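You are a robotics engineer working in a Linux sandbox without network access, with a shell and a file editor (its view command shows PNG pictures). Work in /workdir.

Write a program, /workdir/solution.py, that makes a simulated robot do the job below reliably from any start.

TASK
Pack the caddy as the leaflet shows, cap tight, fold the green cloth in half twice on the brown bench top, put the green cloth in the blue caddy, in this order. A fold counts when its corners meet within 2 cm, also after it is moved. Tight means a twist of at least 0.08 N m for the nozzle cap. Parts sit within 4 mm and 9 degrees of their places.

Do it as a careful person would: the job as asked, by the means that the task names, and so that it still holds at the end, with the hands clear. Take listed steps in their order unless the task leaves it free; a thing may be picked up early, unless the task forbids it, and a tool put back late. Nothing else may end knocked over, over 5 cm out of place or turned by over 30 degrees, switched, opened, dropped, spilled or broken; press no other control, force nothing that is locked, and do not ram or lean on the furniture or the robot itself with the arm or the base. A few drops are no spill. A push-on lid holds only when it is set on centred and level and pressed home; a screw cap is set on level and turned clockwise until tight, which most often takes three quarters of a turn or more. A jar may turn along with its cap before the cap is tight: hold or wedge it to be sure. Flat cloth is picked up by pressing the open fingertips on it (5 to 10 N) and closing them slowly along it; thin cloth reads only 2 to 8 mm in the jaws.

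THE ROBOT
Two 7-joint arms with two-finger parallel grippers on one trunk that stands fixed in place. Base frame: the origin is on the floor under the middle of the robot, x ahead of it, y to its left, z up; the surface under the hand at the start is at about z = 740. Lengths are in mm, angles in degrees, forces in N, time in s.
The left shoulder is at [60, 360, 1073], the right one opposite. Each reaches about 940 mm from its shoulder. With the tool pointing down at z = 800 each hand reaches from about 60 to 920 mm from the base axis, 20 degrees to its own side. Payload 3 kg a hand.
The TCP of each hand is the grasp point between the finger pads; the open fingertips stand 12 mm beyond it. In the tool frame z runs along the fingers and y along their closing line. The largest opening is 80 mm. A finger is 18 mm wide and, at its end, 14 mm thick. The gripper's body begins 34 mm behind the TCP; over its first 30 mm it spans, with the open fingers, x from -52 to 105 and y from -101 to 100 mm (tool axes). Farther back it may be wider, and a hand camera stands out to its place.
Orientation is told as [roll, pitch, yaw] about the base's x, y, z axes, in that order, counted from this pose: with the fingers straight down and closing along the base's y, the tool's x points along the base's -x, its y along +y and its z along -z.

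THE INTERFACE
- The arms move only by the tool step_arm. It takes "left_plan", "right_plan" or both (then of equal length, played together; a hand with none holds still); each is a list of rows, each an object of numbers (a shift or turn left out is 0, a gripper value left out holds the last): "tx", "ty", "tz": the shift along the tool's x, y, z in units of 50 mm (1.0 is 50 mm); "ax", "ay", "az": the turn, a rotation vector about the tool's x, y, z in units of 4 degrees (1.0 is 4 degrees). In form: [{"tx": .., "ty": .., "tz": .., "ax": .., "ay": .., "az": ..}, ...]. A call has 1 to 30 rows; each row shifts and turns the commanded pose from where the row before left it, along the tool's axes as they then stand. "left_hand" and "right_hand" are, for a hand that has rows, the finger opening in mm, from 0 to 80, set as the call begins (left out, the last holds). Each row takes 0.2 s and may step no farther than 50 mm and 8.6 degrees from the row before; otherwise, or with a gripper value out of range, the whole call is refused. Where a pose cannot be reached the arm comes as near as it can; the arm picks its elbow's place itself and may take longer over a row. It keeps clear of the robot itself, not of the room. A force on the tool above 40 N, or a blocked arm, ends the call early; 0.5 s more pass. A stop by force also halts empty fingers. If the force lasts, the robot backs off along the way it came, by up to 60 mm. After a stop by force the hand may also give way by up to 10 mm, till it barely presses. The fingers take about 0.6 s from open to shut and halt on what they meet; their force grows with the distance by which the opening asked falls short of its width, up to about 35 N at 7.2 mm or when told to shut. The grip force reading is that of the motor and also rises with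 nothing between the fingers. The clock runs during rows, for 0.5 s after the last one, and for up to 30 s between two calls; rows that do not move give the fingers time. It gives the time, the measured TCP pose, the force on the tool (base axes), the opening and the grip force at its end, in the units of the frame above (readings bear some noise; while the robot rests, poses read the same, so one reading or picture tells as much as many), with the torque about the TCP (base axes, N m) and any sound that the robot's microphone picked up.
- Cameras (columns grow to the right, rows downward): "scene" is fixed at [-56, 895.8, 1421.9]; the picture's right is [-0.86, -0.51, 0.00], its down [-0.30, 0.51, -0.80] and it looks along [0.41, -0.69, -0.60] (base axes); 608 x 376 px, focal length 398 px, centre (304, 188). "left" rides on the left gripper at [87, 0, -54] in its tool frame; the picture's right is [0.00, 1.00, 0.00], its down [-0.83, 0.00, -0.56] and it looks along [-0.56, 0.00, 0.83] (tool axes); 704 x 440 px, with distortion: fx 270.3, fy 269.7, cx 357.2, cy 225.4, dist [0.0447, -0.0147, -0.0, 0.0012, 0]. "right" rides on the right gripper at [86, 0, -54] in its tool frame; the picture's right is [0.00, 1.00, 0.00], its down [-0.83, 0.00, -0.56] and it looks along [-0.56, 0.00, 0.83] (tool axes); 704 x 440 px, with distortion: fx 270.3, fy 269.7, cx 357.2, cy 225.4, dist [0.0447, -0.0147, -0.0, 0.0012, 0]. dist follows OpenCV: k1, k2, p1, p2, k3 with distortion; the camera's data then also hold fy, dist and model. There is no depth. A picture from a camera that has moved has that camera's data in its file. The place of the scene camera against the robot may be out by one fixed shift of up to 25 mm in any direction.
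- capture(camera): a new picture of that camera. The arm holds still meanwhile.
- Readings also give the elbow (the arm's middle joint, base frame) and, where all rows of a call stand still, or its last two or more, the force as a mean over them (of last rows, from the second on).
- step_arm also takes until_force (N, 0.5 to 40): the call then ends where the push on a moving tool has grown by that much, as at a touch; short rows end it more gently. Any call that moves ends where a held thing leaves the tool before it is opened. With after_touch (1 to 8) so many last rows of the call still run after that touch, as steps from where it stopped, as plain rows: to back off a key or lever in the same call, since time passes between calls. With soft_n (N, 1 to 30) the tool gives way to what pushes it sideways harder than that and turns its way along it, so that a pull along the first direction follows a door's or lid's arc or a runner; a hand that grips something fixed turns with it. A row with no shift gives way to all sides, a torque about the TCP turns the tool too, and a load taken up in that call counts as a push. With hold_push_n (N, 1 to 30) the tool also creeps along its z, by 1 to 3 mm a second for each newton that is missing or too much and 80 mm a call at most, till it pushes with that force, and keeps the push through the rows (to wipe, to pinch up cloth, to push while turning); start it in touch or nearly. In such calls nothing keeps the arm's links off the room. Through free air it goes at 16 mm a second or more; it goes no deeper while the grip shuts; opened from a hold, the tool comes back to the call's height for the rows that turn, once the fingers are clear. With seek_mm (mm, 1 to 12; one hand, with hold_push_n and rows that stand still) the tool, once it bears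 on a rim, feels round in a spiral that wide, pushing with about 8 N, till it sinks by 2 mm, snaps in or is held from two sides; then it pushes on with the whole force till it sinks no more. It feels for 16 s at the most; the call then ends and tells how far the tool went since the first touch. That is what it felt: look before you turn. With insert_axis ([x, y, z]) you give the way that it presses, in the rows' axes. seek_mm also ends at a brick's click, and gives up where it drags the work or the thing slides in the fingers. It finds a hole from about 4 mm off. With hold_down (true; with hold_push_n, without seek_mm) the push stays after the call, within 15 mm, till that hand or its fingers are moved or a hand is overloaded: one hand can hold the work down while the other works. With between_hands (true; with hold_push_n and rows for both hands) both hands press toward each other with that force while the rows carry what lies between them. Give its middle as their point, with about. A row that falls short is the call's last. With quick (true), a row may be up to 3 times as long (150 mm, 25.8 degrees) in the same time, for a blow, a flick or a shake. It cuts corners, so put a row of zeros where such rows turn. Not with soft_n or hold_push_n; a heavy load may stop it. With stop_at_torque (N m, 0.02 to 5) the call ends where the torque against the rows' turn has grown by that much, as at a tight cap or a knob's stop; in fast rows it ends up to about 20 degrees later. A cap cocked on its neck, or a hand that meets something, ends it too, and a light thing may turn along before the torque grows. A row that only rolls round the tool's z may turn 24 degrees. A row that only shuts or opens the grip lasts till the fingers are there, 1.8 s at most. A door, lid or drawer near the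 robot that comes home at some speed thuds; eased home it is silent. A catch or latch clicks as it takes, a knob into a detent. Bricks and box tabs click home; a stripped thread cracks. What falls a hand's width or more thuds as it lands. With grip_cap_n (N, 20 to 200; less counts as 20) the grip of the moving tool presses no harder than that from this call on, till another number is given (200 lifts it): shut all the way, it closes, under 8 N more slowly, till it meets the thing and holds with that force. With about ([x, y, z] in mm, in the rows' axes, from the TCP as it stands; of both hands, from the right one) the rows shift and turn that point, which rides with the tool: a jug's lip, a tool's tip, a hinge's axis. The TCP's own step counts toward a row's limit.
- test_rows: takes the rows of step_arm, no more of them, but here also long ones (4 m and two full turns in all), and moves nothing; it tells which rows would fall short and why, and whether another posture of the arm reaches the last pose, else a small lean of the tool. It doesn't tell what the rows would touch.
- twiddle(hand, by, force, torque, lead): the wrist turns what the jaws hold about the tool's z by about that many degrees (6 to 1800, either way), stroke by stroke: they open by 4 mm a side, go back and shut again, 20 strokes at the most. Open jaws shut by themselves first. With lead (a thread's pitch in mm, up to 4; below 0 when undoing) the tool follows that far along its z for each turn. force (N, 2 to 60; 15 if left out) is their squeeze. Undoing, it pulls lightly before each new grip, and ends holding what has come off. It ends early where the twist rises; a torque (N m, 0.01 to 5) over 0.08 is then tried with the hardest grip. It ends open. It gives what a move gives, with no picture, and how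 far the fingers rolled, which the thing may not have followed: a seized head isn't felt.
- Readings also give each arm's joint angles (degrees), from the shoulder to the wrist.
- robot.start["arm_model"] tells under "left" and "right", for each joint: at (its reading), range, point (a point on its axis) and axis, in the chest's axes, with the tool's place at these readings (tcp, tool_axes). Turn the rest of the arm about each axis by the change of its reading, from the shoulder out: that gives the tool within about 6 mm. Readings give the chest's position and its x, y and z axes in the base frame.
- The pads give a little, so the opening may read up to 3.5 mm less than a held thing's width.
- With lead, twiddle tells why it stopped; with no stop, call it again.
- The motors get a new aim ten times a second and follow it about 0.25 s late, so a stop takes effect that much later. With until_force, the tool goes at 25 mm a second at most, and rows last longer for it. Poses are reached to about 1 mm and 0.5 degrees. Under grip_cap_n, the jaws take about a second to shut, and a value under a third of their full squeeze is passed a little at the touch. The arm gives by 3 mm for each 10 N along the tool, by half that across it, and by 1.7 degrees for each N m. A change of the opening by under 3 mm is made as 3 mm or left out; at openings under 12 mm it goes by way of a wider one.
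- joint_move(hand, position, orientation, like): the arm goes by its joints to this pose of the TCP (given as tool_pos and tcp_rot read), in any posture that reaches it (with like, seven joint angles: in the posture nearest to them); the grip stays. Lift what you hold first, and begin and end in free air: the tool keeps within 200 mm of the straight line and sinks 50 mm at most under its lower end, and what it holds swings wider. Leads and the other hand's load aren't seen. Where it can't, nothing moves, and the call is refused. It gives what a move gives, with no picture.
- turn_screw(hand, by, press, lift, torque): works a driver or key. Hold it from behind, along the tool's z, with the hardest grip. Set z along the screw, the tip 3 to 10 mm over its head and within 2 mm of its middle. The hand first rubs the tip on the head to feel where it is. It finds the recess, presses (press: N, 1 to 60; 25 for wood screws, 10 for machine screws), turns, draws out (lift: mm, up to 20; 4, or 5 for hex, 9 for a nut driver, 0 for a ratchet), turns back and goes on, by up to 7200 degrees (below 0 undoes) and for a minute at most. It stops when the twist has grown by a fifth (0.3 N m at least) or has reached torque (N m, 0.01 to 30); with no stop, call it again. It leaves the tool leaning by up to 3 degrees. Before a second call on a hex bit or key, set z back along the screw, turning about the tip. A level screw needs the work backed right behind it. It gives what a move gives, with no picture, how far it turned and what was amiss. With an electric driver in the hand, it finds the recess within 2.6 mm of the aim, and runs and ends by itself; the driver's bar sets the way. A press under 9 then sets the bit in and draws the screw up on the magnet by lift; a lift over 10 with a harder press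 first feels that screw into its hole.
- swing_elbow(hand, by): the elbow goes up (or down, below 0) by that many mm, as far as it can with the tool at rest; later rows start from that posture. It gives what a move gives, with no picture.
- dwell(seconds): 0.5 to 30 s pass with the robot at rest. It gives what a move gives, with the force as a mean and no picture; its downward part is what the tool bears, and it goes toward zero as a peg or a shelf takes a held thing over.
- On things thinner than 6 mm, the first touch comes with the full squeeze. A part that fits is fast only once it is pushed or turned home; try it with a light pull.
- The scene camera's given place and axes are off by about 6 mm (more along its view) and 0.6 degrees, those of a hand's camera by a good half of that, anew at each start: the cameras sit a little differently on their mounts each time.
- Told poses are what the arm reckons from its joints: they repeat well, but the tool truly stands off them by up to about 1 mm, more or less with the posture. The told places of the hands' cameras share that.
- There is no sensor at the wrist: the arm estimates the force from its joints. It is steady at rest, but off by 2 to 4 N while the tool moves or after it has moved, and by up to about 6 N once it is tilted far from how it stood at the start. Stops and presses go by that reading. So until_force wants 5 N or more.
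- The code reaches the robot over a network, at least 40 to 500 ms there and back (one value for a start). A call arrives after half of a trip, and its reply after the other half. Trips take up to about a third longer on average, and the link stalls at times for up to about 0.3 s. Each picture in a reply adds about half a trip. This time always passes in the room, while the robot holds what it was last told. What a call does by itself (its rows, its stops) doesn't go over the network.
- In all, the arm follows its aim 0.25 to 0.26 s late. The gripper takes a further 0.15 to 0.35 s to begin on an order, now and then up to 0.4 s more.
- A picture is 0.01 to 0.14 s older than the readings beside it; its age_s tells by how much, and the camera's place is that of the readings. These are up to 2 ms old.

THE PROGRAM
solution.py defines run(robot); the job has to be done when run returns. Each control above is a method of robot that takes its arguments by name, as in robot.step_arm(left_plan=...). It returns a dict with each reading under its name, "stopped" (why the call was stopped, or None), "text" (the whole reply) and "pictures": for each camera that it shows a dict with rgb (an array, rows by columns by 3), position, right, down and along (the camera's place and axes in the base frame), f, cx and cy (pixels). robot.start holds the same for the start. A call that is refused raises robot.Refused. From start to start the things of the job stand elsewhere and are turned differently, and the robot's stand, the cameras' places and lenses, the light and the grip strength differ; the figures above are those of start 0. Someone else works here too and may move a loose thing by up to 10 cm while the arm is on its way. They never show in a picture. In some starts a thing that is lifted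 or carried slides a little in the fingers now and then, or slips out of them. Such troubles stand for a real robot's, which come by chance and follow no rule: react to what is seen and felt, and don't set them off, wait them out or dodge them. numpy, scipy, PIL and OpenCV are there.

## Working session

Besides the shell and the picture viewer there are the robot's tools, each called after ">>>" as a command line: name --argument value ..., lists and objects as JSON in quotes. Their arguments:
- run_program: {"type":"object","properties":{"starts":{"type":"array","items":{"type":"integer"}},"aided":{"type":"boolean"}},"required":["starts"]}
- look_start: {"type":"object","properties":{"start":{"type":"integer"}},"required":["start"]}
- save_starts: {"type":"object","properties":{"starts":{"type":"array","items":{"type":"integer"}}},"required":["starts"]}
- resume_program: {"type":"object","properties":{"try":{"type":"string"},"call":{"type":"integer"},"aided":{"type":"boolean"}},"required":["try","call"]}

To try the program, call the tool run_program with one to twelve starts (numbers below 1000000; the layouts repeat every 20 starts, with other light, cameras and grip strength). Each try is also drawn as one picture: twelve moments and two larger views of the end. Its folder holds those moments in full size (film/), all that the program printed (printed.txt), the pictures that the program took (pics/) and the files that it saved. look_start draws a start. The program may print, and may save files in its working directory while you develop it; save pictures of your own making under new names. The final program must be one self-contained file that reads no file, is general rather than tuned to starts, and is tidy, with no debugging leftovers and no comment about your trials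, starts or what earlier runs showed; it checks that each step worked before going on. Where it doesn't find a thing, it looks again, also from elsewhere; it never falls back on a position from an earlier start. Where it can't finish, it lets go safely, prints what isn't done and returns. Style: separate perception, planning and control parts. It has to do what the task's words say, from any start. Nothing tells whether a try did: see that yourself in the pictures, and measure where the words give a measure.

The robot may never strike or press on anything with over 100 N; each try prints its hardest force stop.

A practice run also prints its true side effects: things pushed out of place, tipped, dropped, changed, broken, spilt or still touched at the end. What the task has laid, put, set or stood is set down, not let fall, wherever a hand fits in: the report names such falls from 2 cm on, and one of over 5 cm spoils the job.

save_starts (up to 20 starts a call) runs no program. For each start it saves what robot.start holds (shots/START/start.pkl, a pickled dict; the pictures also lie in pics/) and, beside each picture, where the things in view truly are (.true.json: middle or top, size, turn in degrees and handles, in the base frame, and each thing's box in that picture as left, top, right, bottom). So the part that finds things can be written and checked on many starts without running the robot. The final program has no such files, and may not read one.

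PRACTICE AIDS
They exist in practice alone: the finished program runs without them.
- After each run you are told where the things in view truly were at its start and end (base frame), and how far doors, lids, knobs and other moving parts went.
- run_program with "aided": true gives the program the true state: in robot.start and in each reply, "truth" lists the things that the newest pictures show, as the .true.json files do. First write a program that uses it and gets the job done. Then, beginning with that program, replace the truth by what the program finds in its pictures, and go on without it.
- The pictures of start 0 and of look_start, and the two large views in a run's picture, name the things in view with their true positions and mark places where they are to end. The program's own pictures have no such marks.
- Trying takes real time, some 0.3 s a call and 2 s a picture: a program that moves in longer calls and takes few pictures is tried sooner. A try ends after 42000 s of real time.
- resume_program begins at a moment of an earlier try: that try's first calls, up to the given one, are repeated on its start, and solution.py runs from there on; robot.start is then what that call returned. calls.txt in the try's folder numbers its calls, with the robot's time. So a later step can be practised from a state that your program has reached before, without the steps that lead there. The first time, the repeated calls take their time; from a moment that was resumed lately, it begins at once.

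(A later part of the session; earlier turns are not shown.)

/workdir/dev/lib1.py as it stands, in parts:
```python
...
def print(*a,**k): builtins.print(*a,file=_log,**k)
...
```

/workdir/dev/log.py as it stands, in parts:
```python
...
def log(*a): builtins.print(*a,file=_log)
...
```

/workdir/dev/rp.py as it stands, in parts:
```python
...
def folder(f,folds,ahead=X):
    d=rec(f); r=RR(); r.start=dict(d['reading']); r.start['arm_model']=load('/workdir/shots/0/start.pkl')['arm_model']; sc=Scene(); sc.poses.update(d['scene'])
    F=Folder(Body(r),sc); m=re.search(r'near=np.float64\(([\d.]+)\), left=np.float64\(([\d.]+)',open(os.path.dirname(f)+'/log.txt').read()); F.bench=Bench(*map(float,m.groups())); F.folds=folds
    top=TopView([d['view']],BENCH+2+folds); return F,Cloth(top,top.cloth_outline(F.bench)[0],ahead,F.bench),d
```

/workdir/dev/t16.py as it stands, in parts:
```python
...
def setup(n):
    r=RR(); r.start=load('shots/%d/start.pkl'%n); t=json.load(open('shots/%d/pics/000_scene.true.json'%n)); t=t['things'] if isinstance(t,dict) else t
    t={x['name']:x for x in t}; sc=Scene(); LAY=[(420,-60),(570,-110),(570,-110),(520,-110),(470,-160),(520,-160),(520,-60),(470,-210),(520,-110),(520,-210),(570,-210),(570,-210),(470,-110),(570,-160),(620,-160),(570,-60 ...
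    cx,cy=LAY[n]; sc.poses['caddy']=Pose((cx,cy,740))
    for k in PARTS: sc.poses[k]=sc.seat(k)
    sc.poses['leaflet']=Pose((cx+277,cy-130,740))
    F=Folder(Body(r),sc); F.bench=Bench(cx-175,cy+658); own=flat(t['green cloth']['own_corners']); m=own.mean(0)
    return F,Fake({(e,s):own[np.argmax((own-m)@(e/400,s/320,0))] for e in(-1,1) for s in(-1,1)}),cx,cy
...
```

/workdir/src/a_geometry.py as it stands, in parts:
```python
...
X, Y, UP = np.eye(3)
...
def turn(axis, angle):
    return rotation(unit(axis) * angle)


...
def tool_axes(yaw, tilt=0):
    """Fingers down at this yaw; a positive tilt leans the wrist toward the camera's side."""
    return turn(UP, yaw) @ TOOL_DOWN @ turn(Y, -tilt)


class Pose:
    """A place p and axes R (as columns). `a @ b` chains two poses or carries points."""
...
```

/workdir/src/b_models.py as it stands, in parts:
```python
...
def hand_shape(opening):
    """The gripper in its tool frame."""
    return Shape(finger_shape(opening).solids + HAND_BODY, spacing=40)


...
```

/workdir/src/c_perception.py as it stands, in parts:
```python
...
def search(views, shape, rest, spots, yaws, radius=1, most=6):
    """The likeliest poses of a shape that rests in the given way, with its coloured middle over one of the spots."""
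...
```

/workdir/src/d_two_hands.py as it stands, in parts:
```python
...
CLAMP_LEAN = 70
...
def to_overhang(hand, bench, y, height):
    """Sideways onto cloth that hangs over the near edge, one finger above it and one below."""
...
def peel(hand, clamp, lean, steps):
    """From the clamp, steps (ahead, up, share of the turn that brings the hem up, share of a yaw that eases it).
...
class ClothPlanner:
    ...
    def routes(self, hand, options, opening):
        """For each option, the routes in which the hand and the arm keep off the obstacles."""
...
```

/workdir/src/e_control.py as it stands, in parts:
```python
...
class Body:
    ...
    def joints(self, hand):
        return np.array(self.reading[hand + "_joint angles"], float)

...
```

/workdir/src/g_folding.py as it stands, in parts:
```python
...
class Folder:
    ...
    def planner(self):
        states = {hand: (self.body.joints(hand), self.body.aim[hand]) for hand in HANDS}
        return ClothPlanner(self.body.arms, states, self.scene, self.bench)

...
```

```bash
cd /workdir; cat dev/t24.py; grep -h "^prepare" runs/053_*/log.txt | sed -E 's/np.float64//g' | cut -c1-150; cat src/b_models.py | sed -n '/^class Arm/,$p'
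```

```text
import sys; A_=sys.argv[1:]; __name__='x'
exec(open('/workdir/dev/t16.py').read())
tip=lambda d:'' if not d else ' tips %s'%[round(np.degrees(np.arcsin(abs(r.way[12].R[0,1]*0+np.sqrt(1-r.way[12].R[0,1]**2))))) for r in d[0].routes.values()]
for n in map(int,A_):
    F,c,cx,cy=setup(n); P=F.planner(); t=time.time(); T=lambda:'%.0fs'%(time.time()-t)
    d=P.second_fold(P.edge_places(),True); print(n,(cx,cy),'F2',sd(d,9),T())
    d=P.stowing(P.edge_places(),True); print('   ST',sd(d,12),tip(d),T())
    if d: d=P.stowing([d[0].label]); print('   ST',sd(d,12),tip(d),T())
prepare Bench(near=(242.0), left=(604.0)) err [-1.5 19. ] [0.9s]
prepare Bench(near=(396.0), left=(550.0)) err [-0.2 14.9] [0.9s]
prepare Bench(near=(345.0), left=(548.0)) err [-0.4 12.9] [0.9s]
prepare Bench(near=(295.0), left=(497.0)) err [ 0.2 12. ] [1.0s]
prepare Bench(near=(344.0), left=(498.0)) err [-1.7 12.3] [0.9s]
prepare Bench(near=(345.0), left=(601.0)) err [ 0.3 15.3] [0.8s]
prepare Bench(near=(295.0), left=(448.0)) err [-0.2 12.4] [0.9s]
prepare Bench(near=(344.0), left=(447.0)) err [-2.2 12.6] [1.0s]
prepare Bench(near=(396.0), left=(449.0)) err [ 0.2 12.9] [0.9s]
prepare Bench(near=(296.0), left=(549.0)) err [ 1.  13.9] [0.9s]
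prepare Bench(near=(444.0), left=(498.0)) err [-0.3 13. ] [0.8s]
prepare Bench(near=(395.0), left=(600.0)) err [-0.3 14.6] [0.9s]
```

```bash
cd /workdir; cat dev/t16.py; sed -n '/^class Arm/,/^def /p' src/d_planning.py; grep -n "def hand_shape" -A22 src/*.py | cut -d- -f3- | cut -c1-170
```

```text
exec(open('/workdir/dev/ld.py').read())
import json
class RR: pass
dd=lambda T:'(%d,%d)'%(wrap(heading(T.R[:,1])-90),round(np.degrees(np.arctan2(-T.R[2,0],-T.R[2,2]))))
class Fake(Cloth):
    def __init__(s,c):
        s.corners=c; length,width=(sum(key[k]*p for key,p in c.items())/2 for k in (0,1)); s.centre=sum(c.values())/4; s.ahead=unit(length+np.cross(width,UP))
def rect(c,size,a): return Fake({(e,s):flat(c)+direction(a)*e*size[0]/2+direction(a+90)*s*size[1]/2 for e in(-1,1) for s in(-1,1)})
def setup(n):
    r=RR(); r.start=load('shots/%d/start.pkl'%n); t=json.load(open('shots/%d/pics/000_scene.true.json'%n)); t=t['things'] if isinstance(t,dict) else t
    t={x['name']:x for x in t}; sc=Scene(); LAY=[(420,-60),(570,-110),(570,-110),(520,-110),(470,-160),(520,-160),(520,-60),(470,-210),(520,-110),(520,-210),(570,-210),(570,-210),(470,-110),(570,-160),(620,-160),(570,-60),(470,-110),(520,-210),(470,-110),(520,-160)]
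    cx,cy=LAY[n]; sc.poses['caddy']=Pose((cx,cy,740))
    for k in PARTS: sc.poses[k]=sc.seat(k)
    sc.poses['leaflet']=Pose((cx+277,cy-130,740))
    F=Folder(Body(r),sc); F.bench=Bench(cx-175,cy+658); own=flat(t['green cloth']['own_corners']); m=own.mean(0)
    return F,Fake({(e,s):own[np.argmax((own-m)@(e/400,s/320,0))] for e in(-1,1) for s in(-1,1)}),cx,cy
def sd(d,k): return 'NONE' if not d else 'c%.0f n%d %s '%(d[0].cost,len(d),np.round(d[0].label) if d[0].label else '')+' '.join('%s%.0f%s%s'%(h[0],r.cost,dd(r.way[k]),r.way[k].p.round().astype(int)) for h,r in d[0].routes.items())
def ss(s): return 'NONE' if not s else 'c%.0f %s %s->%s to %s %.0f'%(s[0].cost,s[0].hand,dd(s[0].route.way[1]),dd(s[0].route.way[-1]),s[0].after.p.round(),heading(s[0].after.R[:,0]))
if __name__=='__main__':
  for n in map(int,sys.argv[1:]):
    F,c,cx,cy=setup(n); P=F.planner(); t=time.time(); T=lambda:'%.0fs'%(time.time()-t)
    d=P.first_fold(c); print(n,(cx,cy),c.centre.round(),round(heading(c.ahead)),'F1',sd(d,2),T())
    x=(d[0].routes['left'].way[8].p+d[0].routes['right'].way[8].p)/2 if d else vec(cx+35,cy+355,0)
    d=P.second_fold(P.edge_places(),True); print('   F2',sd(d,9),T())
    if not d: continue
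    y=np.mean(d[0].label); print('   S1',ss(P.shoves(rect(x-Y*70,STRIP,0),0,vec(cx-175-34+200,y,0),FOLDING.presses)),T()); px=d[0].routes['left'].way[9].p[0]-60
    d=P.stowing(P.edge_places(),True); print('   ST',sd(d,13),T())
    if not d: continue
    print('   S2',ss(P.shoves(rect(vec(px,y,0),PACKET,0),180,vec(cx-175-34+100,np.mean(d[0].label),0),PACKET_PRESSES)),T())
    print('   ST',sd(P.stowing([d[0].label]),13),T())
    s=P.shoves(rect(vec(px,y,0),PACKET,0),180,vec(cx-175-34+100,np.mean(d[0].label),0),PACKET_PRESSES)
    for _ in range(2):
        if not s or s[0].after.p[0]<cx-175-34+101: break
        a=heading(s[0].after.R[:,0]); s=P.shoves(rect(s[0].after.p,PACKET,a),wrap(180-a),vec(cx-175-34+100,np.mean(d[0].label),0),PACKET_PRESSES); print('   S3',ss(s))
class Arm:
    """An arm's kinematics, for many postures at a time."""

    def __init__(self, start, hand):
        model = start["arm_model"][hand]
        chest = Pose(start["chest position"], np.array(start["chest axes"]).T)
        self.at = np.array(model["at"])
        self.low, self.high = np.array(model["range"]).T
        self.points, self.axes = chest @ model["point"], unit(np.array(model["axis"])) @ chest.R.T
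        self.tool = chest @ Pose(model["tcp"], np.array(model["tool_axes"]).T)
        self.shoulder = self.points[1]
        self.cross = np.array([np.cross(np.eye(3), axis) for axis in self.axes])

    def chain(self, joints):
        """The tool's places and axes, and the joints' points and axes."""
        angle = np.radians(joints - self.at).T[..., None, None]
        turns = np.eye(3) + np.sin(angle) * self.cross[:, None] + (1 - np.cos(angle)) * (self.cross @ self.cross)[:, None]
        R, shift, points, axes = np.broadcast_to(np.eye(3), turns[0].shape), 0, [], []
        for point, axis, one in zip(self.points, self.axes, turns):
            points.append(R @ point + shift)
            axes.append(R @ axis)
            R = R @ one
            shift = points[-1] - R @ point
        return R @ self.tool.p + shift, R @ self.tool.R, np.stack(points, 1), np.stack(axes, 1)

    def correction(self, joints, p, R, free, damping=1e-4):
        """The least change of the free joints toward the poses, and how far off they are."""
        place, frame, points, axes = self.chain(joints)
        twist = np.cross(frame, R, axis=1).sum(2) / 2
        past = np.einsum("nij,nij->n", frame, R) < 1
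        twist[past] = unit(twist[past] + 1e-6)
        error = np.hstack([(p - place) / 500, twist])
        slopes = np.concatenate([np.cross(axes, place[:, None] - points) / 500, axes], 2) * free[..., None]
        pull = np.linalg.solve(slopes.transpose(0, 2, 1) @ slopes + damping * np.eye(6), error[..., None])
        return np.degrees((slopes @ pull)[..., 0]), np.abs(error).max(1)

    def postures(self, p, R):
        """Various postures that reach each of the poses, and the pose that each belongs to."""
        seeds = np.array([(-0.7 * swing, 25, swing, 125, roll, 50, 0)
                          for swing in (0, -20, 20, -40, 40, -65, 65) for roll in (0, 110, -110)], float)
        owner = np.repeat(np.arange(len(p)), len(seeds))
        p, R, joints = p[owner], R[owner], np.tile(seeds, (len(p), 1))
        joints[:, 0] += heading((p - WRIST * R[..., 2] - self.shoulder).T)
        joints[:, 6] = wrap(heading(np.einsum("nij,ni->jn", self.chain(joints)[1], R[..., 0])) + 45) - 45
        free = np.tile(np.arange(7) != 2, (len(p), 1))
        for _ in range(16):
            change, error = self.correction(joints, p, R, free, 5e-4)
            change *= 30 / np.maximum(np.abs(change).max(1, keepdims=True), 30)
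            joints = np.clip(joints + change, self.low, self.high)
        good = error < 2e-3
        keep = np.unique(np.c_[owner, (joints / 8).round()][good], axis=0, return_index=True)[1]
        return joints[good][keep], owner[good][keep]

    def bones(self, joints):
        """Points along the arm's middle line, from its foot to the hand."""
        place, frame, points, _ = self.chain(joints)
        knots = [points[:, 0] - UP * 300, points[:, 0], points[:, 3], points[:, 4]]
        line = [a + (b - a) * share for a, b in zip(knots, knots[1:]) for share in (0, 0.25, 0.5, 0.75)]
        return np.stack(line + [points[:, 4], place - frame[..., 2] * WRIST, place - frame[..., 2] * 140], 1)

    def follow(self, joints, places, axes):
        """How the joints go when rows lead the tool through the poses, and how awkward that is."""
        path, stuck, lost = [], 0, False
        for p, R in zip(places, axes):
            free = np.ones(joints.shape, bool)
            for k in range(4):
                if k < 3 or not free.all():
                    change, error = self.correction(joints, p, R, free)
                    free &= (joints + change > self.low) & (joints + change < self.high)
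                    joints = np.clip(joints + change, self.low, self.high)
            camera = np.abs(p + R @ vec(100, 0, -68)) - np.abs(self.shoulder)
            lost = lost | (error > 6e-3) | (norm(camera[:, :2], axis=1) < 116)
            stuck = stuck + ~free.all(1)
            path.append(joints)
        path = np.array(path)
        margin = np.minimum(np.minimum(path - self.low, self.high - path).min((0, 2)), 25)
        speed = np.abs(np.diff(path, axis=0, prepend=path[:1])).max((0, 2))
        elbow = self.chain(path[::3].reshape(-1, 7))[2][:, 3, 2].reshape(-1, len(joints)).min(0)
        twisted = np.maximum(np.abs(path - EASY_POSTURE) - EASY_RANGE, 0).sum(2).max(0)
        cost = (twisted / 4 + 2 * stuck + 2 * np.maximum(12 - margin, 0) + 0.2 * (25 - margin) + 0.7 * np.maximum(speed - 15, 0)
                + np.maximum(1200 - elbow, 0) / 15 + np.maximum(50 - path[..., 3].min(0), 0) / 2)
        return path, np.where(lost, np.inf, cost)

    def routes(self, ways, now, tool, by_rows_only=False):
        """For each way, the postures to go it in, best first; entered by rows from the present one, or by joints."""
        if not ways:
            return []
        places, axes, marks = stacked(ways)
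        lead = stacked([[tool, way[0]] for way in ways])
        path, entry = self.follow(np.tile(now, (len(ways), 1)), *lead[:2])
        either_way = [np.trace(tool.R.T @ way[0].R) < -0.97 for way in ways]
        joints, owner, entry = path[-1], np.arange(len(ways)), np.where(either_way, np.inf, entry / 4)
        if not by_rows_only:
            others, owners = self.postures(places[0], axes[0])
            joints, owner = np.vstack([joints, others]), np.concatenate([owner, owners])
            entry = np.concatenate([entry, 2 + np.abs(others[:, 2]) / 30 + np.abs(others - now).max(1) / 100])
        path, cost = self.follow(joints, places[:, owner], axes[:, owner])
        cost, found = cost + entry, [[] for _ in ways]
        for k in np.argsort(cost)[:np.isfinite(cost).sum()]:
            if len(found[owner[k]]) < 8:
                bones = self.bones(path[marks, k])
                found[owner[k]].append(Route(cost[k], ways[owner[k]], joints[k], bones, k < len(ways)))
        return found

    def strain(self, pose):
        """A quick guess at how awkward a pose is for the arm."""
        reach = pose.back(WRIST).p - self.shoulder
        return max(380 - norm(reach), norm(reach) - 720, 0) / 10


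class Obstacles:
    """Points on everything that the hand and arm must keep off."""

    def __init__(self, clouds, caddy):
        self.points, self.into_caddy = np.vstack(clouds), caddy.inverse()
        self.tree = cKDTree(self.points)

    def gap(self, shape, pose, floor=True):
        """The room between a shape and the obstacles, counted up to 20 mm; a level top may be all but touched."""
        gap, into = 20.0, pose.inverse()
        for solid in shape.solids:
            corners = pose @ solid.corners
            low, high = corners.min(0) - gap, corners.max(0) + gap
            near = self.points[self.points[:, 2] > low[2] + (gap - 0.7) * (solid.colour == "pad")]
            gap = solid.distance(into @ near[((near > low) & (near < high)).all(1)]).min(initial=gap)
            if floor:
                x, y, z = (self.into_caddy @ corners).T
                height = (z - FLOOR * ((np.abs(x) < 125) & (np.abs(y) < 142))).min()
                gap = min(gap, height + 7 if height > 0.3 else -1)
            if gap < 0:
                break
        return gap

    def least_gap(self, shape, poses):
        """The least room over the poses, leaving the bench aside."""
        gap = 20.0
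        for pose in poses:
            if gap >= 0 and self.tree.query(pose @ shape.points, distance_upper_bound=40)[0].min() < 40:
                gap = min(gap, self.gap(shape, pose, floor=False))
        return gap

    def arm_gap(self, bones):
        points = bones[:, 8:14].reshape(-1, 3)
        return min(self.tree.query(points)[0].min(), points[:, 2].min() - BENCH) - 65


def crowding(gap):
src/b_models.py:141:def hand_shape(opening):
    """The gripper in its tool frame."""
    return Shape(finger_shape(opening).solids + HAND_BODY, spacing=40)


Grasp = namedtuple("Grasp", "pose width cost makeshift", defaults=[False])


def holds(height, closing, width, cost, short=0, tilts=range(-90, 91, 10)):
    """Grasps across a part's axis at this height, with the closing line at this heading."""
    return [Grasp(Pose(UP * height, tool_axes(closing - 90, tilt)).back(short), width, cost) for tilt in tilts]


class Part:
    """A thing to pack. Its frame stands at the middle of its foot, as it is to sit in the caddy.

    twins: turns that leave it looking the same. rests: turns in which it can be set on a level top;
    tipped: those in which it may come to lie besides.
    """

    def __init__(self, name, solids, twins, rests, grasps, tipped=()):
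        self.name, self.shape, self.twins = name, Shape(solids, spacing=3), twins
        self.height = self.shape.corners[:, 2].max()
```

```bash
cd /workdir; cat > /tmp/a.py <<'E'
import sys; A_=sys.argv[1:]; __name__='x'
exec(open('/workdir/dev/t16.py').read())
F,c,cx,cy=setup(0); P=F.planner()
arm=P.arms['right']
for sl in (4,6.5,9,12):
  for lean in (70,60,80):
    slant_at=lambda h,b:sl; CLAMP_LEAN=lean
    out=[]
    for y in (200,240,280,320,360,400):
        w=to_overhang('right',F.bench,y,9)
        r=arm.routes([w],*P.states['right'])[0]
        w2=w+peel('right',w[-1],45,((0,82,0,0),(35,90,.3,.7),(100,130,1,1),(160,245,1,.8)))
        r2=arm.routes([w2],*P.states['right'])[0]
        out.append('%d:%s/%s'%(y,'%.0f'%r[0].cost if r else '-','%.0f'%r2[0].cost if r2 else '-')+(str(r[0].joints.round().astype(int).tolist()).replace(' ','') if r and y==280 else ''))
    print(sl,lean,*out)
E
OMP_NUM_THREADS=1 timeout 550 python3 /tmp/a.py; grep -n "HAND_BODY" -A6 src/b_models.py | head -30
```

```text
4 70 200:28/34 240:33/39 280:38/43[33,8,40,133,159,29,-81] 320:-/- 360:-/- 400:-/-
4 60 200:36/38 240:41/42 280:43/44[76,9,0,128,151,19,-67] 320:-/- 360:-/- 400:-/-
4 80 200:26/30 240:31/36 280:35/40[32,7,40,138,160,44,-83] 320:-/- 360:-/- 400:-/-
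6.5 70 200:35/48 240:41/- 280:-/- 320:-/- 360:-/- 400:-/-
6.5 60 200:-/- 240:-/- 280:-/- 320:-/- 360:-/- 400:-/-
6.5 80 200:34/39 240:39/46 280:49/57[32,7,40,138,164,43,-85] 320:-/- 360:-/- 400:-/-
9 70 200:50/- 240:-/- 280:-/- 320:-/- 360:-/- 400:-/-
9 60 200:-/- 240:-/- 280:-/- 320:-/- 360:-/- 400:-/-
9 80 200:44/49 240:-/- 280:-/- 320:-/- 360:-/- 400:-/-
12 70 200:-/- 240:-/- 280:-/- 320:-/- 360:-/- 400:-/-
12 60 200:-/- 240:-/- 280:-/- 320:-/- 360:-/- 400:-/-
12 80 200:-/- 240:-/- 280:-/- 320:-/- 360:-/- 400:-/-
112:HAND_BODY = [Solid([(side * x, y, z) for side in (1, -1) for y in (-101, 101)
113-                    for x, z in ((18, -34), (21, -70), (32, -90), (32, -110))]),
114-             box((-52, -20), (-17, 17), (-83, -48)),
115-             box((74, 110), (-17, 17), (-84, -52)),
116-             box((20, 100), (-20, 20), (-112, -80)),
117-             lathe([(46, -110), (62, -125), (62, -260)], sides=8)]
118-
--
143:    return Shape(finger_shape(opening).solids + HAND_BODY, spacing=40)
144-
145-
146-Grasp = namedtuple("Grasp", "pose width cost makeshift", defaults=[False])
147-
148-
149-def holds(height, closing, width, cost, short=0, tilts=range(-90, 91, 10)):
--
179:        return not bulges.any() and min(solid.distance(points).min() for solid in HAND_BODY) > 2.5
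180-
181-
182-def spins(count):
183-    return [Pose(R=turn(UP, 360 * k / count)) for k in range(count)]
184-
185-
```

```bash
cd /workdir; tail -32 runs/053_start660/log.txt | grep -v "^ST" | sed -E 's/np.float64//g; s/, /,/g' | cut -c1-260; grep -n "def bench" -B2 -A32 src/c_perception.py | cut -d- -f2- | cut -c1-160
```

```text
   #142 step_ t332(1563) withdraw  r [215.1,227.1,988.3] [69.5,0.0,-4.3] F[0.1,1.2,-0.9] w60.0 q[35,11,39,130,161,27,-83] 
   #143 step_ t334(1570) withdraw  l [224.2,484.6,988.2] [-70.1,0.3,8.7] F[0.1,-0.5,-2.4] w59.7 q[-47,-13,-22,157,27,100,-68] 
   #144 step_ t336(1576) withdraw  r [464.5,226.7,1049.6] [69.6,0.0,-4.1] F[0.8,2.1,-0.3] w60.0 q[20,22,37,109,107,25,-44] 
   #145 joint t340(1590) enter  r [480.0,-280.0,1050.6] [0.0,-0.1,0.2] F[0.3,-0.4,-0.1] w60.0 q[10,-19,0,143,0,57,10] 
   #146 step_ t341(1593) reach  r [479.8,-280.3,1049.3] [0.0,-0.1,-0.3] F[-0.2,-0.2,0.4] w60.0 q[10,-19,0,143,0,57,11] 
   #147 step_ t346(1608) enter  l [450.6,281.8,1049.7] [-0.2,29.6,-90.1] F[0.0,1.1,-2.2] w59.7 q[-14,-22,35,142,-17,67,-64] 
   #148 step_ t347(1613) reach  l [370.5,280.8,979.0] [0.0,29.7,-90.0] F[0.3,1.9,-0.9] w59.7 q[-9,-31,37,159,-11,58,-61] 
   #149 pic v027 step>find_cloth>look_from>look
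find_cloth size [194.5 168.2] full 0.91 centre [310.2 357. ] head 179.6 err [[4,9]] own [[216,429,739],[210,431,726],[216,429,726],[222,427,728]] SPREAD 14.5 [[6,-2,0],[12,-4,2],[6,-2,13]] [0.4s]
shoves c4 right (89,0)->(90,0) to [297. 357.   0.] 180 [0.5s]
   #150 step_ t352(1625) enter  l [481.5,680.2,1049.0] [-0.3,0.2,0.1] F[-0.3,-0.1,-2.4] w59.7 q[-43,-2,6,124,0,58,-37] 
   #151 step_ t357(1638) enter  r [313.9,335.7,920.7] [0.0,-0.3,86.6] F[-0.3,-0.2,-0.4] w60.0 q[41,52,43,74,-36,66,0] ['right hand out of reach,approached as far as the arm can: row 15 (row 15: the arm would meet the other arm; short by 22.0 mm and 3.0 degrees
   #152 step_ t359(1646) withdraw  r [429.4,335.4,1031.5] [0.1,-0.1,86.7] F[0.1,-0.3,0.7] w60.0 q[53,65,37,25,-33,94,-19] ['right hand out of reach,approached as far as the arm can: row 7 (row 7: the arm is stretched; short by 28.0 mm and 0.0 degrees)']
   REFUSED joint_move it found no way there; nothing moved
   #153 step_ t361(1651) withdraw  r [430.5,335.3,1031.7] [0.1,-0.1,86.7] F[0.1,-1.0,1.3] w60.0 q[54,63,29,29,-25,92,-20] ['right hand out of reach,approached as far as the arm can: row 1 (row 1: the arm is stretched; short by 26.0 mm and 0.0 degrees)']
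   REFUSED joint_move it found no way there; nothing moved
   #154 step_ t362(1656) withdraw  r [432.6,333.5,1034.3] [0.1,-0.1,86.7] F[-1.9,-1.8,1.1] w60.0 q[53,62,29,29,-25,92,-20] ['right hand out of reach,approached as far as the arm can: row 1 (row 1: the arm is stretched; short by 24.0 mm and 0.0 degrees)']
   REFUSED joint_move it found no way there; nothing moved
   #155 step_ t363(1660) withdraw  r [433.2,332.9,1035.4] [0.1,-0.1,86.7] F[-1.0,-1.0,0.9] w60.0 q[54,64,29,26,-26,93,-20] ['right hand out of reach,approached as far as the arm can: row 1 (row 1: the arm is stretched; short by 21.0 mm and 0.0 degrees)']
   REFUSED joint_move it found no way there; nothing moved
   #156 step_ t364(1664) withdraw  r [434.8,331.3,1037.2] [0.1,-0.1,86.7] F[-1.1,-1.3,0.6] w60.0 q[54,63,29,27,-26,93,-20] ['right hand out of reach,approached as far as the arm can: row 1 (row 1: the arm is stretched; short by 20.0 mm and 0.0 degrees)']
   REFUSED joint_move it found no way there; nothing moved
== RECOVER
   #157 step_ t366(1669) grip  r [434.7,331.3,1037.1] [0.1,0.0,86.7] F[-1.0,-1.3,0.6] w60.0 q[54,63,29,27,-26,93,-20] l [481.0,679.5,1049.0] [-0.1,0.2,-0.1] F[-0.9,1.1,-1.1] w59.7 q[-43,-2,6,124,0,58,-37] 
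   #158 step_ t366(1671) withdraw  r [434.7,331.3,1037.1] [0.1,0.0,86.7] F[-1.1,-1.2,0.8] w60.0 q[54,63,29,27,-26,93,-20] 
   #159 step_ t367(1674) withdraw  l [481.0,679.6,1049.0] [-0.1,0.2,-0.1] F[-0.9,1.1,-1.2] w59.7 q[-43,-2,6,124,0,58,-37] 
```

```bash
cd /workdir; grep -E "^(first_fold|shoves|!!|find_cloth)" runs/053_start666/log.txt | sed -E 's/np.float64//g; s/, /,/g' | cut -c1-200 | head -12; echo; grep -E "^(first_fold|shoves|!!|find_cloth)" runs/053_start663/log.txt | sed -E 's/np.float64//g; s/, /,/g' | cut -c1-200 | head -5; sed -n '/^def hub/,/^def /p;/^def aloft/,/^def /p' src/d_planning.py
```

```text
find_cloth size [404.7 325.1] full 0.98 centre [568.5 368.7] head -7.0 err [[0,-1],[0,3],[2,-2],[3,2]] own [[386,553,741],[349,234,741],[748,183,741],[785,502,741]] [0.2s]
first_fold c62 n90  r37(172,-28)[388 392 765] l4(172,-28)[749 345 765] [0.5s]
find_cloth size [404.4 325. ] full 0.98 centre [568.3 368.7] head -7.1 err [[0,-1],[0,3],[2,-1],[3,2]] own [[386,553,741],[349,234,741],[748,183,741],[785,502,741]] [0.4s]
first_fold NONE [0.4s]
shoves c0 left (-80,0)->(-80,0) to [580. 296.   0.] -7 [0.6s]
find_cloth size [402.1 325.3] full 0.98 centre [579.3 298.2] head -6.5 err [[2,-1],[0,2],[3,-2],[3,2]] own [[398,482,741],[360,162,741],[760,114,741],[792,434,741]] [0.3s]
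first_fold c31 n120  r10(173,-28)[400 320 765] l2(173,-15)[759 277 765] [0.8s]
find_cloth size [408.  163.5] full 0.98 centre [559.6 228.8] head 0.0 err [[-5,-2],[3,-3]] own [[351,151,741],[357,147,742],[759,152,743],[753,152,741]] FOLD1 [[6,-4],[6,0]] [0.4s]
shoves c0 left (0,0)->(0,0) to [520. 260.   0.] -0 [0.8s]
find_cloth size [402.3 163.6] full 0.96 centre [523.9 258.2] head 0.5 err [[0,-3],[2,-2]] own [[320,179,725],[325,176,732],[720,181,743],[714,181,741]] FOLD1 [[5,-3],[6,0]] [0.3s]
shoves c1 right (0,0)->(0,0) to [518. 259.   0.] -0 [0.6s]
find_cloth size [401.2 164. ] full 0.96 centre [523.5 259. ] head 0.7 err [[3,-3],[1,-2]] own [[320,180,721],[324,177,729],[720,182,743],[714,181,741]] FOLD1 [[4,-3],[6,1]] [0.3s]

find_cloth size [404.6 325. ] full 0.98 centre [593.5 297.7] head 10.0 err [[2,0],[2,2],[5,-3],[4,2]] own [[363,421,741],[421,105,741],[818,174,741],[759,490,741]] [0.2s]
first_fold c8 n120  r2(9,15)[414 267 765] l6(-170,0)[773 328 765] [0.9s]
find_cloth size [408.1 164.1] full 0.98 centre [558.1 177. ] head -0.1 err [[-4,-3],[4,-4]] own [[349,100,741],[354,96,742],[756,101,743],[752,106,741]] FOLD1 [[5,-4],[4,-5]] [0.3s]
shoves c0 left (0,0)->(0,0) to [520. 200.   0.] -0 [0.8s]
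find_cloth size [404.5 164.1] full 0.96 centre [525.3 197.4] head 0.6 err [[0,-5],[3,-3]] own [[322,121,728],[325,116,734],[721,123,743],[716,127,741]] FOLD1 [[3,-5],[5,-4]] [0.3s]
def hub(pose):
    """Free air from which to begin a way."""
    wrist = pose.back(WRIST).p
    return pose.at_height(CRUISE) + X * (np.clip(wrist[0], 450, 580) - wrist[0])


def aloft(tool, load=None):
def aloft(tool, load=None):
    """The tool raised till it, and the points of its load, clear all that stands on the bench."""
    points = hand_shape(80).corners if load is None else np.vstack([hand_shape(80).corners, load])
    return tool + UP * max(BENCH + BENCH_CLUTTER - (tool @ points)[:, 2].min(), 0)


def way_in(tool):
```

```bash
cd /workdir; cat src/c_sight.py | head -5; grep -n "class TopView" src/*.py; sed -n '/^class TopView/,$p' $(grep -l "class TopView" src/*.py) | head -190; grep -h "^prepare" runs/05[02]_*/log.txt runs/04[6-9]_*/log.txt | sed -E 's/np.float64//g' | grep "near=(24"
```

```text
Bench = namedtuple("Bench", "near left")


src/c_sight.py:14:class TopView:
class TopView:
    """Pictures of the bench redrawn as seen from straight above, one cell a millimetre, x down and y across."""

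    ORIGIN, SIZE = vec(130, -420, 0), (960, 1220)

    def __init__(self, views, level=BENCH + 2):
        points = np.stack(np.meshgrid(*map(np.arange, self.SIZE), [level], indexing="ij"), -1)[:, :, 0] + self.ORIGIN
        total, count = 0, 0
        for view in views:
            clear = np.ones(view.rgb.shape[:2], np.uint8)
            for shape, pose in view.blockers:
                for solid in shape.solids:
                    cv2.fillConvexPoly(clear, cv2.convexHull(np.int32(view.pixels(pose @ solid.corners))), 0)
            pixels = view.pixels(points)
            seen = view.within(pixels) & (view.sample(pixels, cv2.erode(clear, np.ones((9, 9)))) > 0)
            total = total + seen[..., None] * view.sample(pixels, np.dstack([view.chroma, view.rgb[..., 1]]))
            count = count + seen
        self.eye, self.seen, self.x = views[0].pose.p, count > 0, points[..., 0]
        self.redness, self.yellowness, self.brightness = np.moveaxis(total / np.maximum(count, 1)[..., None], 2, 0)
        self.greenness = (self.yellowness - self.redness) / 2
        green = (self.greenness > 0.22) & (self.yellowness > 0.09) & (self.redness < -0.12)
        _, labels, stats, middles = cv2.connectedComponentsWithStats(np.uint8(green))
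        areas = stats[:, cv2.CC_STAT_AREA]
        self.green = green & ((areas > 15) & (areas < 8000))[labels]
        self.squares = middles[(areas > 250) & (areas < 2500)]

    def cloth_outline(self, bench):
        """Points round the patch with the most green squares, and which of them lie where the sight ends."""
        checked = closed(self.green, 9)
        stripes = checked & ~around(self.green, 3) & self.seen
        if stripes.sum() < 300:
            raise Trouble("the cloth is not to be seen")
        redness, yellowness, brightness = (np.median(values[stripes])
                                           for values in (self.redness, self.yellowness, self.brightness))
        on_brown = (self.redness < redness + 0.15) & (self.yellowness > yellowness - 0.13)
        over_floor = self.greenness > (yellowness - redness) / 2 - 0.045
        pale = np.where(self.x > bench.near + 3, on_brown, over_floor) & around(self.green, 20) & self.seen
        pale &= self.brightness > 0.5 * brightness
        mask = cv2.morphologyEx(np.uint8(checked | pale), cv2.MORPH_OPEN, np.ones((3, 3))) > 0
        contour = max(cv2.findContours(np.uint8(closed(mask, 10)), cv2.RETR_EXTERNAL, cv2.CHAIN_APPROX_NONE)[0],
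                      key=lambda line: sum(cv2.pointPolygonTest(line, tuple(p), False) > 0 for p in self.squares))
        y, x = contour[:, 0].T
        return np.c_[x, y, 0 * x] + self.ORIGIN, around(~self.seen, 3)[x, y]

    def agrees(self, earlier, place, slack, bench):
        """Whether the green squares on the bench round a place lie where they lay in an earlier view."""
        x, y = np.maximum((place - self.ORIGIN)[:2].astype(int) - 150, 0)
        masks = self.green & earlier.seen & (self.x > bench.near), around(earlier.green, slack)
        now, before = (mask[x:x + 300, y:y + 300] for mask in masks)
        return now.sum() > 400 and before[now].mean() > 0.9

    def bench(self, caddy):
        """The x of the brown top's near edge and the y of its left edge."""
        def last_brown(redness, seen):
            profile = np.array([np.percentile(line[shown], 80) if shown.sum() > 60 else np.nan
                                for line, shown in zip(redness, seen)])
            drops = np.nan_to_num(profile[:-6] - profile[6:])
            if drops.max() < 0.07:
                raise Trouble("the bench's edge is not to be seen")
            return drops.argmax() + 3

        x, y = (caddy.p - self.ORIGIN)[:2].astype(int)
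        maps = cv2.GaussianBlur(self.redness, (0, 0), 1.5), ~around(~self.seen, 6) & ~around(self.green, 22)
        edge = x - last_brown(*(values[x::-1, y + 170:y + 600] for values in maps))
        left = y + 400 + last_brown(*(values[edge + 10:x + 350, y + 400:].T for values in maps))
        return Bench(*self.ORIGIN[:2] + (edge, left))


def corner(outline, first, second):
    """The corner of an outline toward two directions, by the sides that meet there."""
    a, b = outline @ first, outline @ second
    tip = np.argmax(a + b)
    sides = [np.append(along[(np.abs(along[tip] - along) < 16) & (np.abs(across[tip] - across - 19) < 14)], along[tip])
             for along, across in ((a, b), (b, a))]
    return first * np.percentile(sides[0], 65) + second * np.percentile(sides[1], 65)


class Cloth:
    """The cloth as a four-cornered patch.

    Its long side runs along `ahead`. corners[end, side]: 1 is the end ahead and the side to the left, -1 the other.
    """

    def __init__(self, top, outline, ahead, bench):
        _, size, angle = cv2.minAreaRect(np.float32(outline[:, :2]))
        along = max([direction(angle + 90 * k) for k in range(4) if size[k % 2] > max(size) - 55], key=ahead.dot)
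        self.top, self.corners = top, {}
        for end, side in itertools.product((-1, 1), repeat=2):
            point = corner(outline, along * end, np.cross(UP, along) * side)
            droop = DROOP * max(bench.near - point[0], 0)
            point = point + flat(point - top.eye) * droop / (top.eye[2] - BENCH)
            self.corners[end, side] = point - X * droop * DROOP / 2
        self.overhang = bench.near - min(point[0] for point in self.corners.values())
        length, width = (sum(key[k] * point for key, point in self.corners.items()) / 2 for k in (0, 1))
        self.centre, self.size = sum(self.corners.values()) / 4, vec(norm(length), norm(width))
        self.ahead = unit(length + np.cross(width, UP))
        self.fullness = cv2.contourArea(np.float32(outline[:, :2])) / self.size.prod()

    def unroll(self, end, lengths):
        """An end that hangs down is seen short: its corners are set by the usual lengths of the sides."""
        for side, length in zip((-1, 1), lengths):
            reach = self.corners[end, side] - self.corners[-end, side]
            self.corners[end, side] = self.corners[end, side] + unit(reach) * np.clip(length - norm(reach), -3, 30)
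        self.centre = sum(self.corners.values()) / 4

    def measures(self, size):
        return (np.abs(self.size - size) < 35).all() and 0.82 < self.fullness < 1.15

    def middle_of(self, end):
        return (self.corners[end, -1] + self.corners[end, 1]) / 2
prepare Bench(near=(243.0), left=(598.0)) err [-2.2 12.5] [1.2s]
prepare Bench(near=(244.0), left=(597.0)) err [-2.3 11.9] [0.9s]
prepare Bench(near=(244.0), left=(599.0)) err [-1.3 14.1] [1.3s]
prepare Bench(near=(243.0), left=(599.0)) err [-2.5 14. ] [1.0s]
```

```bash
cd /workdir; cat > /tmp/a.py <<'E'
exec(open('/workdir/dev/ld.py').read())
def pts(shape):
    out=[]
    for s in shape.solids:
        c=s.corners; 
        out.append(np.vstack([a+(b-a)*np.linspace(0,1,60)[:,None] for a,b in itertools.combinations(c,2)]))
    return out
P=pts(hand_shape(80))
for sl,rho,lean,h in [(9,0,70,7),(7.5,0,70,7),(4,0,70,7),(4,4,70,7),(4,7,70,7),(4,10,70,7),(4,7,70,11),(4,7,65,7),(4,14,70,9),(4,0,60,7)]:
    R=turn(UP,-sl)@turn(X,lean)@tool_axes(0)@turn(UP,rho)
    T=Pose((0,0,h),R); r=[]
    for k,p in enumerate(P[:-1]):
        q=T@p; q=q[q[:,2]<0.5]
        r.append('%d:%s'%(k,'-' if not len(q) else '%.0f..%.0f'%(q[:,0].min(),q[:,0].max())))
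    q=T@P[-1]; q=q[q[:,2]<0.5]
    print(sl,rho,lean,h,*r,'fl',len(q) and q[:,0].max().round(),'boxz',(T@P[-4])[:,2].min().round(1))
E
OMP_NUM_THREADS=1 python3 /tmp/a.py; sed -n 100,140p src/b_models.py
```

```text
9 0 70 7 0:- 1:-13..9 2:- 3:-19..7 4:-53..16 5:- 6:- 7:- fl 2.0 boxz 7.4
7.5 0 70 7 0:- 1:-13..9 2:- 3:-18..7 4:-50..19 5:- 6:- 7:- fl 5.0 boxz 7.4
4 0 70 7 0:- 1:-11..9 2:- 3:-14..9 4:-42..25 5:- 6:- 7:- fl 14.0 boxz 7.4
4 4 70 7 0:- 1:-15..6 2:- 3:-19..6 4:-48..22 5:- 6:- 7:- fl 14.0 boxz 4.1
4 7 70 7 0:- 1:-17..4 2:- 3:-22..4 4:-53..20 5:- 6:- 7:- fl 15.0 boxz 1.6
4 10 70 7 0:- 1:-20..2 2:- 3:-26..1 4:-58..18 5:37..45 6:- 7:- fl 18.0 boxz -0.8
4 7 70 11 0:- 1:-17..4 2:- 3:-22..4 4:-53..19 5:- 6:- 7:- fl -0.0 boxz 5.6
4 7 65 7 0:- 1:-18..4 2:- 3:-23..3 4:-54..19 5:- 6:- 7:- fl 0 boxz 6.2
4 14 70 9 0:- 1:-24..-1 2:- 3:-30..-2 4:-65..15 5:32..43 6:- 7:- fl 13.0 boxz -1.9
4 0 60 7 0:- 1:-11..8 2:- 3:-15..8 4:-42..24 5:- 6:- 7:- fl 0 boxz 16.3
    def hides(self, points, eye, depth=0.3):
        return np.any([solid.hides(points, eye, depth) for solid in self.solids], axis=0)

    def visible_edges(self, eye):
        """Samples of the outlines and sharp creases that can be seen from the eye."""
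        e = self.edges
        sight = unit(eye - e.points)
        keep = faces_eye((sight * e.first).sum(1), (sight * e.second).sum(1), (e.first * e.second).sum(1))
        keep[keep] = ~self.hides(e.points[keep], eye)
        return Edges(*(column[keep] for column in e))


HAND_BODY = [Solid([(side * x, y, z) for side in (1, -1) for y in (-101, 101)
                    for x, z in ((18, -34), (21, -70), (32, -90), (32, -110))]),
             box((-52, -20), (-17, 17), (-83, -48)),
             box((74, 110), (-17, 17), (-84, -52)),
             box((20, 100), (-20, 20), (-112, -80)),
             lathe([(46, -110), (62, -125), (62, -260)], sides=8)]


@functools.lru_cache(None)
def finger_shape(opening):
    half = opening / 2
    tips = [box((-9, 9), (side * half, side * (half + 14)), (-10, 12), "pad") for side in (1, -1)]
    knuckles = [Solid([(x, side * (half + y), z) for x in (-10.5, 10.5)
                       for y, z in ((2, -10), (16, -10), (27, -25), (27, -36), (2, -36))]) for side in (1, -1)]
    return Shape(tips + knuckles, spacing=40)


class FingerMarks:
    """The crisp edges of the wide open fingertips, which the hand's camera always has in sight."""

    LINES = (((9, 42, 9.6), (9, 53, 9.6)), ((9, 49.2, -5), (9, 49.2, 7)), ((9, 54, -5), (9, 54, 8)),
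             ((-8, 41.5, -5.7), (-8, 47, -5.7)), ((-7, 48.2, -5.7), (8, 48.2, -5.7)))

    def visible_edges(self, eye):
        return joined([edge_samples(*np.multiply(line, (1, side, 1)), X, X, 1.5)
                       for line in self.LINES for side in (1, -1)])


@functools.lru_cache(None)
```

```bash
cd /workdir; cat > dev/t30.py <<'E'
# first clamp: droop before vs hem after
import sys,re,glob,numpy as np
np.set_printoptions(precision=0,suppress=True,linewidth=220)
def nums(s): return [float(x) for x in re.findall(r'-?\d+\.?\d*',s)]
CX=[420,570,570,520,470,520,520,470,520,520,570,570,470,570,620,570,470,520,470,520]
R=[]
for run in sys.argv[1:]:
  for d in sorted(glob.glob('/workdir/runs/%s_*'%run)):
    L=open(d+'/log.txt').read().split('\n'); n=int(d.split('start')[1]); edge=CX[n%20]-175
    ic=[i for i,l in enumerate(L) if l.startswith('clamp w')]
    if not ic: continue
    ic=ic[0]; cl=np.array(nums(L[ic].split('own')[1])[:12]).reshape(4,3); tc=np.array(nums(re.search(r' r \[(.*?)\]',L[ic-1]).group(1)))
    pre=[l for l in L[:ic] if l.startswith('find_cloth')][-1]; po=np.array(nums(pre.split('own')[1])[:12]).reshape(4,3)
    o=np.argsort(po[:,0]); near=o[:2][np.argsort(po[o[:2],2])]; far=o[2:][np.argsort(po[o[2:],2])]
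    R.append((po[near,2].mean(),'%s edge %d tcp %4.0f  material %s  pre x %s z %s | post x(edge) %s hem %s y %s | far moved %s'%(d[-12:].replace('_start',' '),edge,tc[0]-edge,edge-(po[far,0]-403),po[near,0]-edge,po[near,2]-740,cl[near,0]-edge,tc[0]-cl[near,0],cl[near,1]-po[near,1],(cl[far]-po[far])[:,0])))
for r in sorted(R): print(r[1])
E
python3 dev/t30.py 050 052 053
```

```text
050 620 edge 245 tcp  -29  material [43. 36.]  pre x [-21. -26.] z [-31. -18.] | post x(edge) [-21. -37.] hem [-8.  8.] y [18.  7.] | far moved [-3. -4.]
053 660 edge 245 tcp  -32  material [43. 35.]  pre x [-23. -25.] z [-30. -16.] | post x(edge) [-19. -31.] hem [-13.  -1.] y [16.  1.] | far moved [0. 0.]
052 640 edge 245 tcp  -29  material [43. 37.]  pre x [-19. -23.] z [-29. -15.] | post x(edge) [-24. -31.] hem [-5.  2.] y [2. 5.] | far moved [0. 0.]
052 656 edge 295 tcp  -20  material [38. 32.]  pre x [-19. -22.] z [-27. -15.] | post x(edge) [-18. -29.] hem [-2.  9.] y [14.  3.] | far moved [-6. -7.]
053 675 edge 395 tcp  -16  material [37. 31.]  pre x [-22. -24.] z [-26. -13.] | post x(edge) [-19. -27.] hem [ 3. 11.] y [13.  1.] | far moved [0. 0.]
053 661 edge 395 tcp  -19  material [36. 30.]  pre x [-24. -24.] z [-24. -12.] | post x(edge) [-28. -27.] hem [9. 8.] y [7. 1.] | far moved [-1. -1.]
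053 669 edge 345 tcp  -19  material [40. 32.]  pre x [-22. -21.] z [-24. -12.] | post x(edge) [-26. -25.] hem [7. 6.] y [6. 3.] | far moved [ 0. -1.]
050 624 edge 295 tcp  -23  material [42. 35.]  pre x [-22. -22.] z [-23. -12.] | post x(edge) [-27. -27.] hem [4. 4.] y [7. 2.] | far moved [0. 0.]
052 647 edge 295 tcp  -25  material [42. 36.]  pre x [-23. -21.] z [-23. -12.] | post x(edge) [-27. -27.] hem [2. 2.] y [7. 2.] | far moved [1. 1.]
053 663 edge 345 tcp  -21  material [35. 30.]  pre x [-24. -22.] z [-21. -14.] | post x(edge) [-27. -28.] hem [6. 7.] y [7. 2.] | far moved [-1. -1.]
050 632 edge 295 tcp  -24  material [39. 31.]  pre x [-24. -21.] z [-22. -12.] | post x(edge) [-28. -26.] hem [4. 2.] y [7. 2.] | far moved [-7. -9.]
052 644 edge 295 tcp  -22  material [43. 36.]  pre x [-23. -22.] z [-23. -11.] | post x(edge) [-28. -25.] hem [6. 3.] y [7. 2.] | far moved [0. 0.]
050 634 edge 445 tcp  -17  material [35. 27.]  pre x [-24. -21.] z [-21. -11.] | post x(edge) [-30. -31.] hem [13. 14.] y [7. 8.] | far moved [-26. -24.]
050 635 edge 395 tcp  -18  material [34. 28.]  pre x [-26. -22.] z [-19. -12.] | post x(edge) [-30. -26.] hem [12.  8.] y [4. 2.] | far moved [0. 0.]
052 652 edge 295 tcp  -22  material [38. 32.]  pre x [-23. -21.] z [-19. -12.] | post x(edge) [-29. -28.] hem [7. 6.] y [5. 3.] | far moved [0. 0.]
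052 658 edge 295 tcp  -22  material [38. 32.]  pre x [-23. -20.] z [-20. -11.] | post x(edge) [-32. -27.] hem [10.  5.] y [5. 4.] | far moved [0. 0.]
053 672 edge 295 tcp  -22  material [39. 32.]  pre x [-24. -21.] z [-20. -11.] | post x(edge) [-29. -29.] hem [8. 8.] y [7. 4.] | far moved [-27. -26.]
050 626 edge 345 tcp  -20  material [35. 30.]  pre x [-25. -21.] z [-19. -11.] | post x(edge) [-33. -29.] hem [13.  9.] y [8. 5.] | far moved [-1.  0.]
050 627 edge 295 tcp  -22  material [41. 35.]  pre x [-24. -21.] z [-19. -11.] | post x(edge) [-30. -26.] hem [8. 4.] y [5. 4.] | far moved [1. 0.]
053 666 edge 345 tcp  -19  material [34. 28.]  pre x [-25. -21.] z [-19. -11.] | post x(edge) [-33. -27.] hem [14.  8.] y [6. 4.] | far moved [-1. -1.]
050 621 edge 395 tcp  -16  material [34. 27.]  pre x [-25. -20.] z [-18. -10.] | post x(edge) [-32. -29.] hem [16. 13.] y [10.  5.] | far moved [-4. -4.]
053 667 edge 295 tcp  -23  material [39. 34.]  pre x [-24. -22.] z [-17. -11.] | post x(edge) [-34. -33.] hem [11. 10.] y [10.  7.] | far moved [-27. -25.]
052 642 edge 395 tcp  -18  material [33. 27.]  pre x [-24. -21.] z [-17. -10.] | post x(edge) [-37. -35.] hem [19. 17.] y [13.  9.] | far moved [-27. -26.]
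053 665 edge 345 tcp  -20  material [38. 33.]  pre x [-25. -21.] z [-17. -10.] | post x(edge) [-36. -32.] hem [16. 12.] y [8. 7.] | far moved [-49. -44.]
053 674 edge 445 tcp  -20  material [34. 27.]  pre x [-25. -21.] z [-17. -10.] | post x(edge) [-31. -26.] hem [11.  6.] y [8. 6.] | far moved [ 0. -1.]
053 670 edge 395 tcp  -15  material [39. 32.]  pre x [-25. -21.] z [-16.  -9.] | post x(edge) [-36. -30.] hem [21. 15.] y [10.  7.] | far moved [ 0. -1.]
052 654 edge 445 tcp  -18  material [35. 28.]  pre x [-25. -20.] z [-16.  -8.] | post x(edge) [-28. -23.] hem [10.  5.] y [6. 3.] | far moved [ 0. -1.]
052 645 edge 345 tcp  -18  material [38. 34.]  pre x [-24. -21.] z [-15.  -8.] | post x(edge) [-29. -24.] hem [11.  6.] y [4. 3.] | far moved [0. 0.]
052 651 edge 395 tcp  -17  material [40. 34.]  pre x [-25. -21.] z [-15.  -8.] | post x(edge) [-36. -30.] hem [19. 13.] y [10.  8.] | far moved [1. 1.]
050 630 edge 395 tcp  -18  material [40. 32.]  pre x [-25. -20.] z [-15.  -7.] | post x(edge) [-28. -23.] hem [10.  5.] y [5. 4.] | far moved [0. 0.]
052 657 edge 345 tcp  -18  material [38. 31.]  pre x [-25. -20.] z [-15.  -7.] | post x(edge) [-30. -23.] hem [12.  5.] y [3. 2.] | far moved [0. 0.]
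050 623 edge 345 tcp  -17  material [37. 32.]  pre x [-25. -21.] z [-14.  -7.] | post x(edge) [-29. -23.] hem [12.  6.] y [4. 3.] | far moved [0. 0.]
050 629 edge 345 tcp  -18  material [38. 31.]  pre x [-25. -20.] z [-14.  -7.] | post x(edge) [-29. -22.] hem [11.  4.] y [3. 3.] | far moved [0. 0.]
053 664 edge 295 tcp  -22  material [40. 33.]  pre x [-25. -20.] z [-15.  -6.] | post x(edge) [-48. -44.] hem [26. 22.] y [18. 15.] | far moved [-22. -23.]
052 646 edge 345 tcp  -17  material [34. 28.]  pre x [-24. -20.] z [-13.  -6.] | post x(edge) [-31. -25.] hem [14.  8.] y [6. 5.] | far moved [0. 0.]
050 625 edge 345 tcp  -17  material [37. 31.]  pre x [-24. -20.] z [-10.  -4.] | post x(edge) [-28. -22.] hem [11.  5.] y [5. 3.] | far moved [0. 0.]
```

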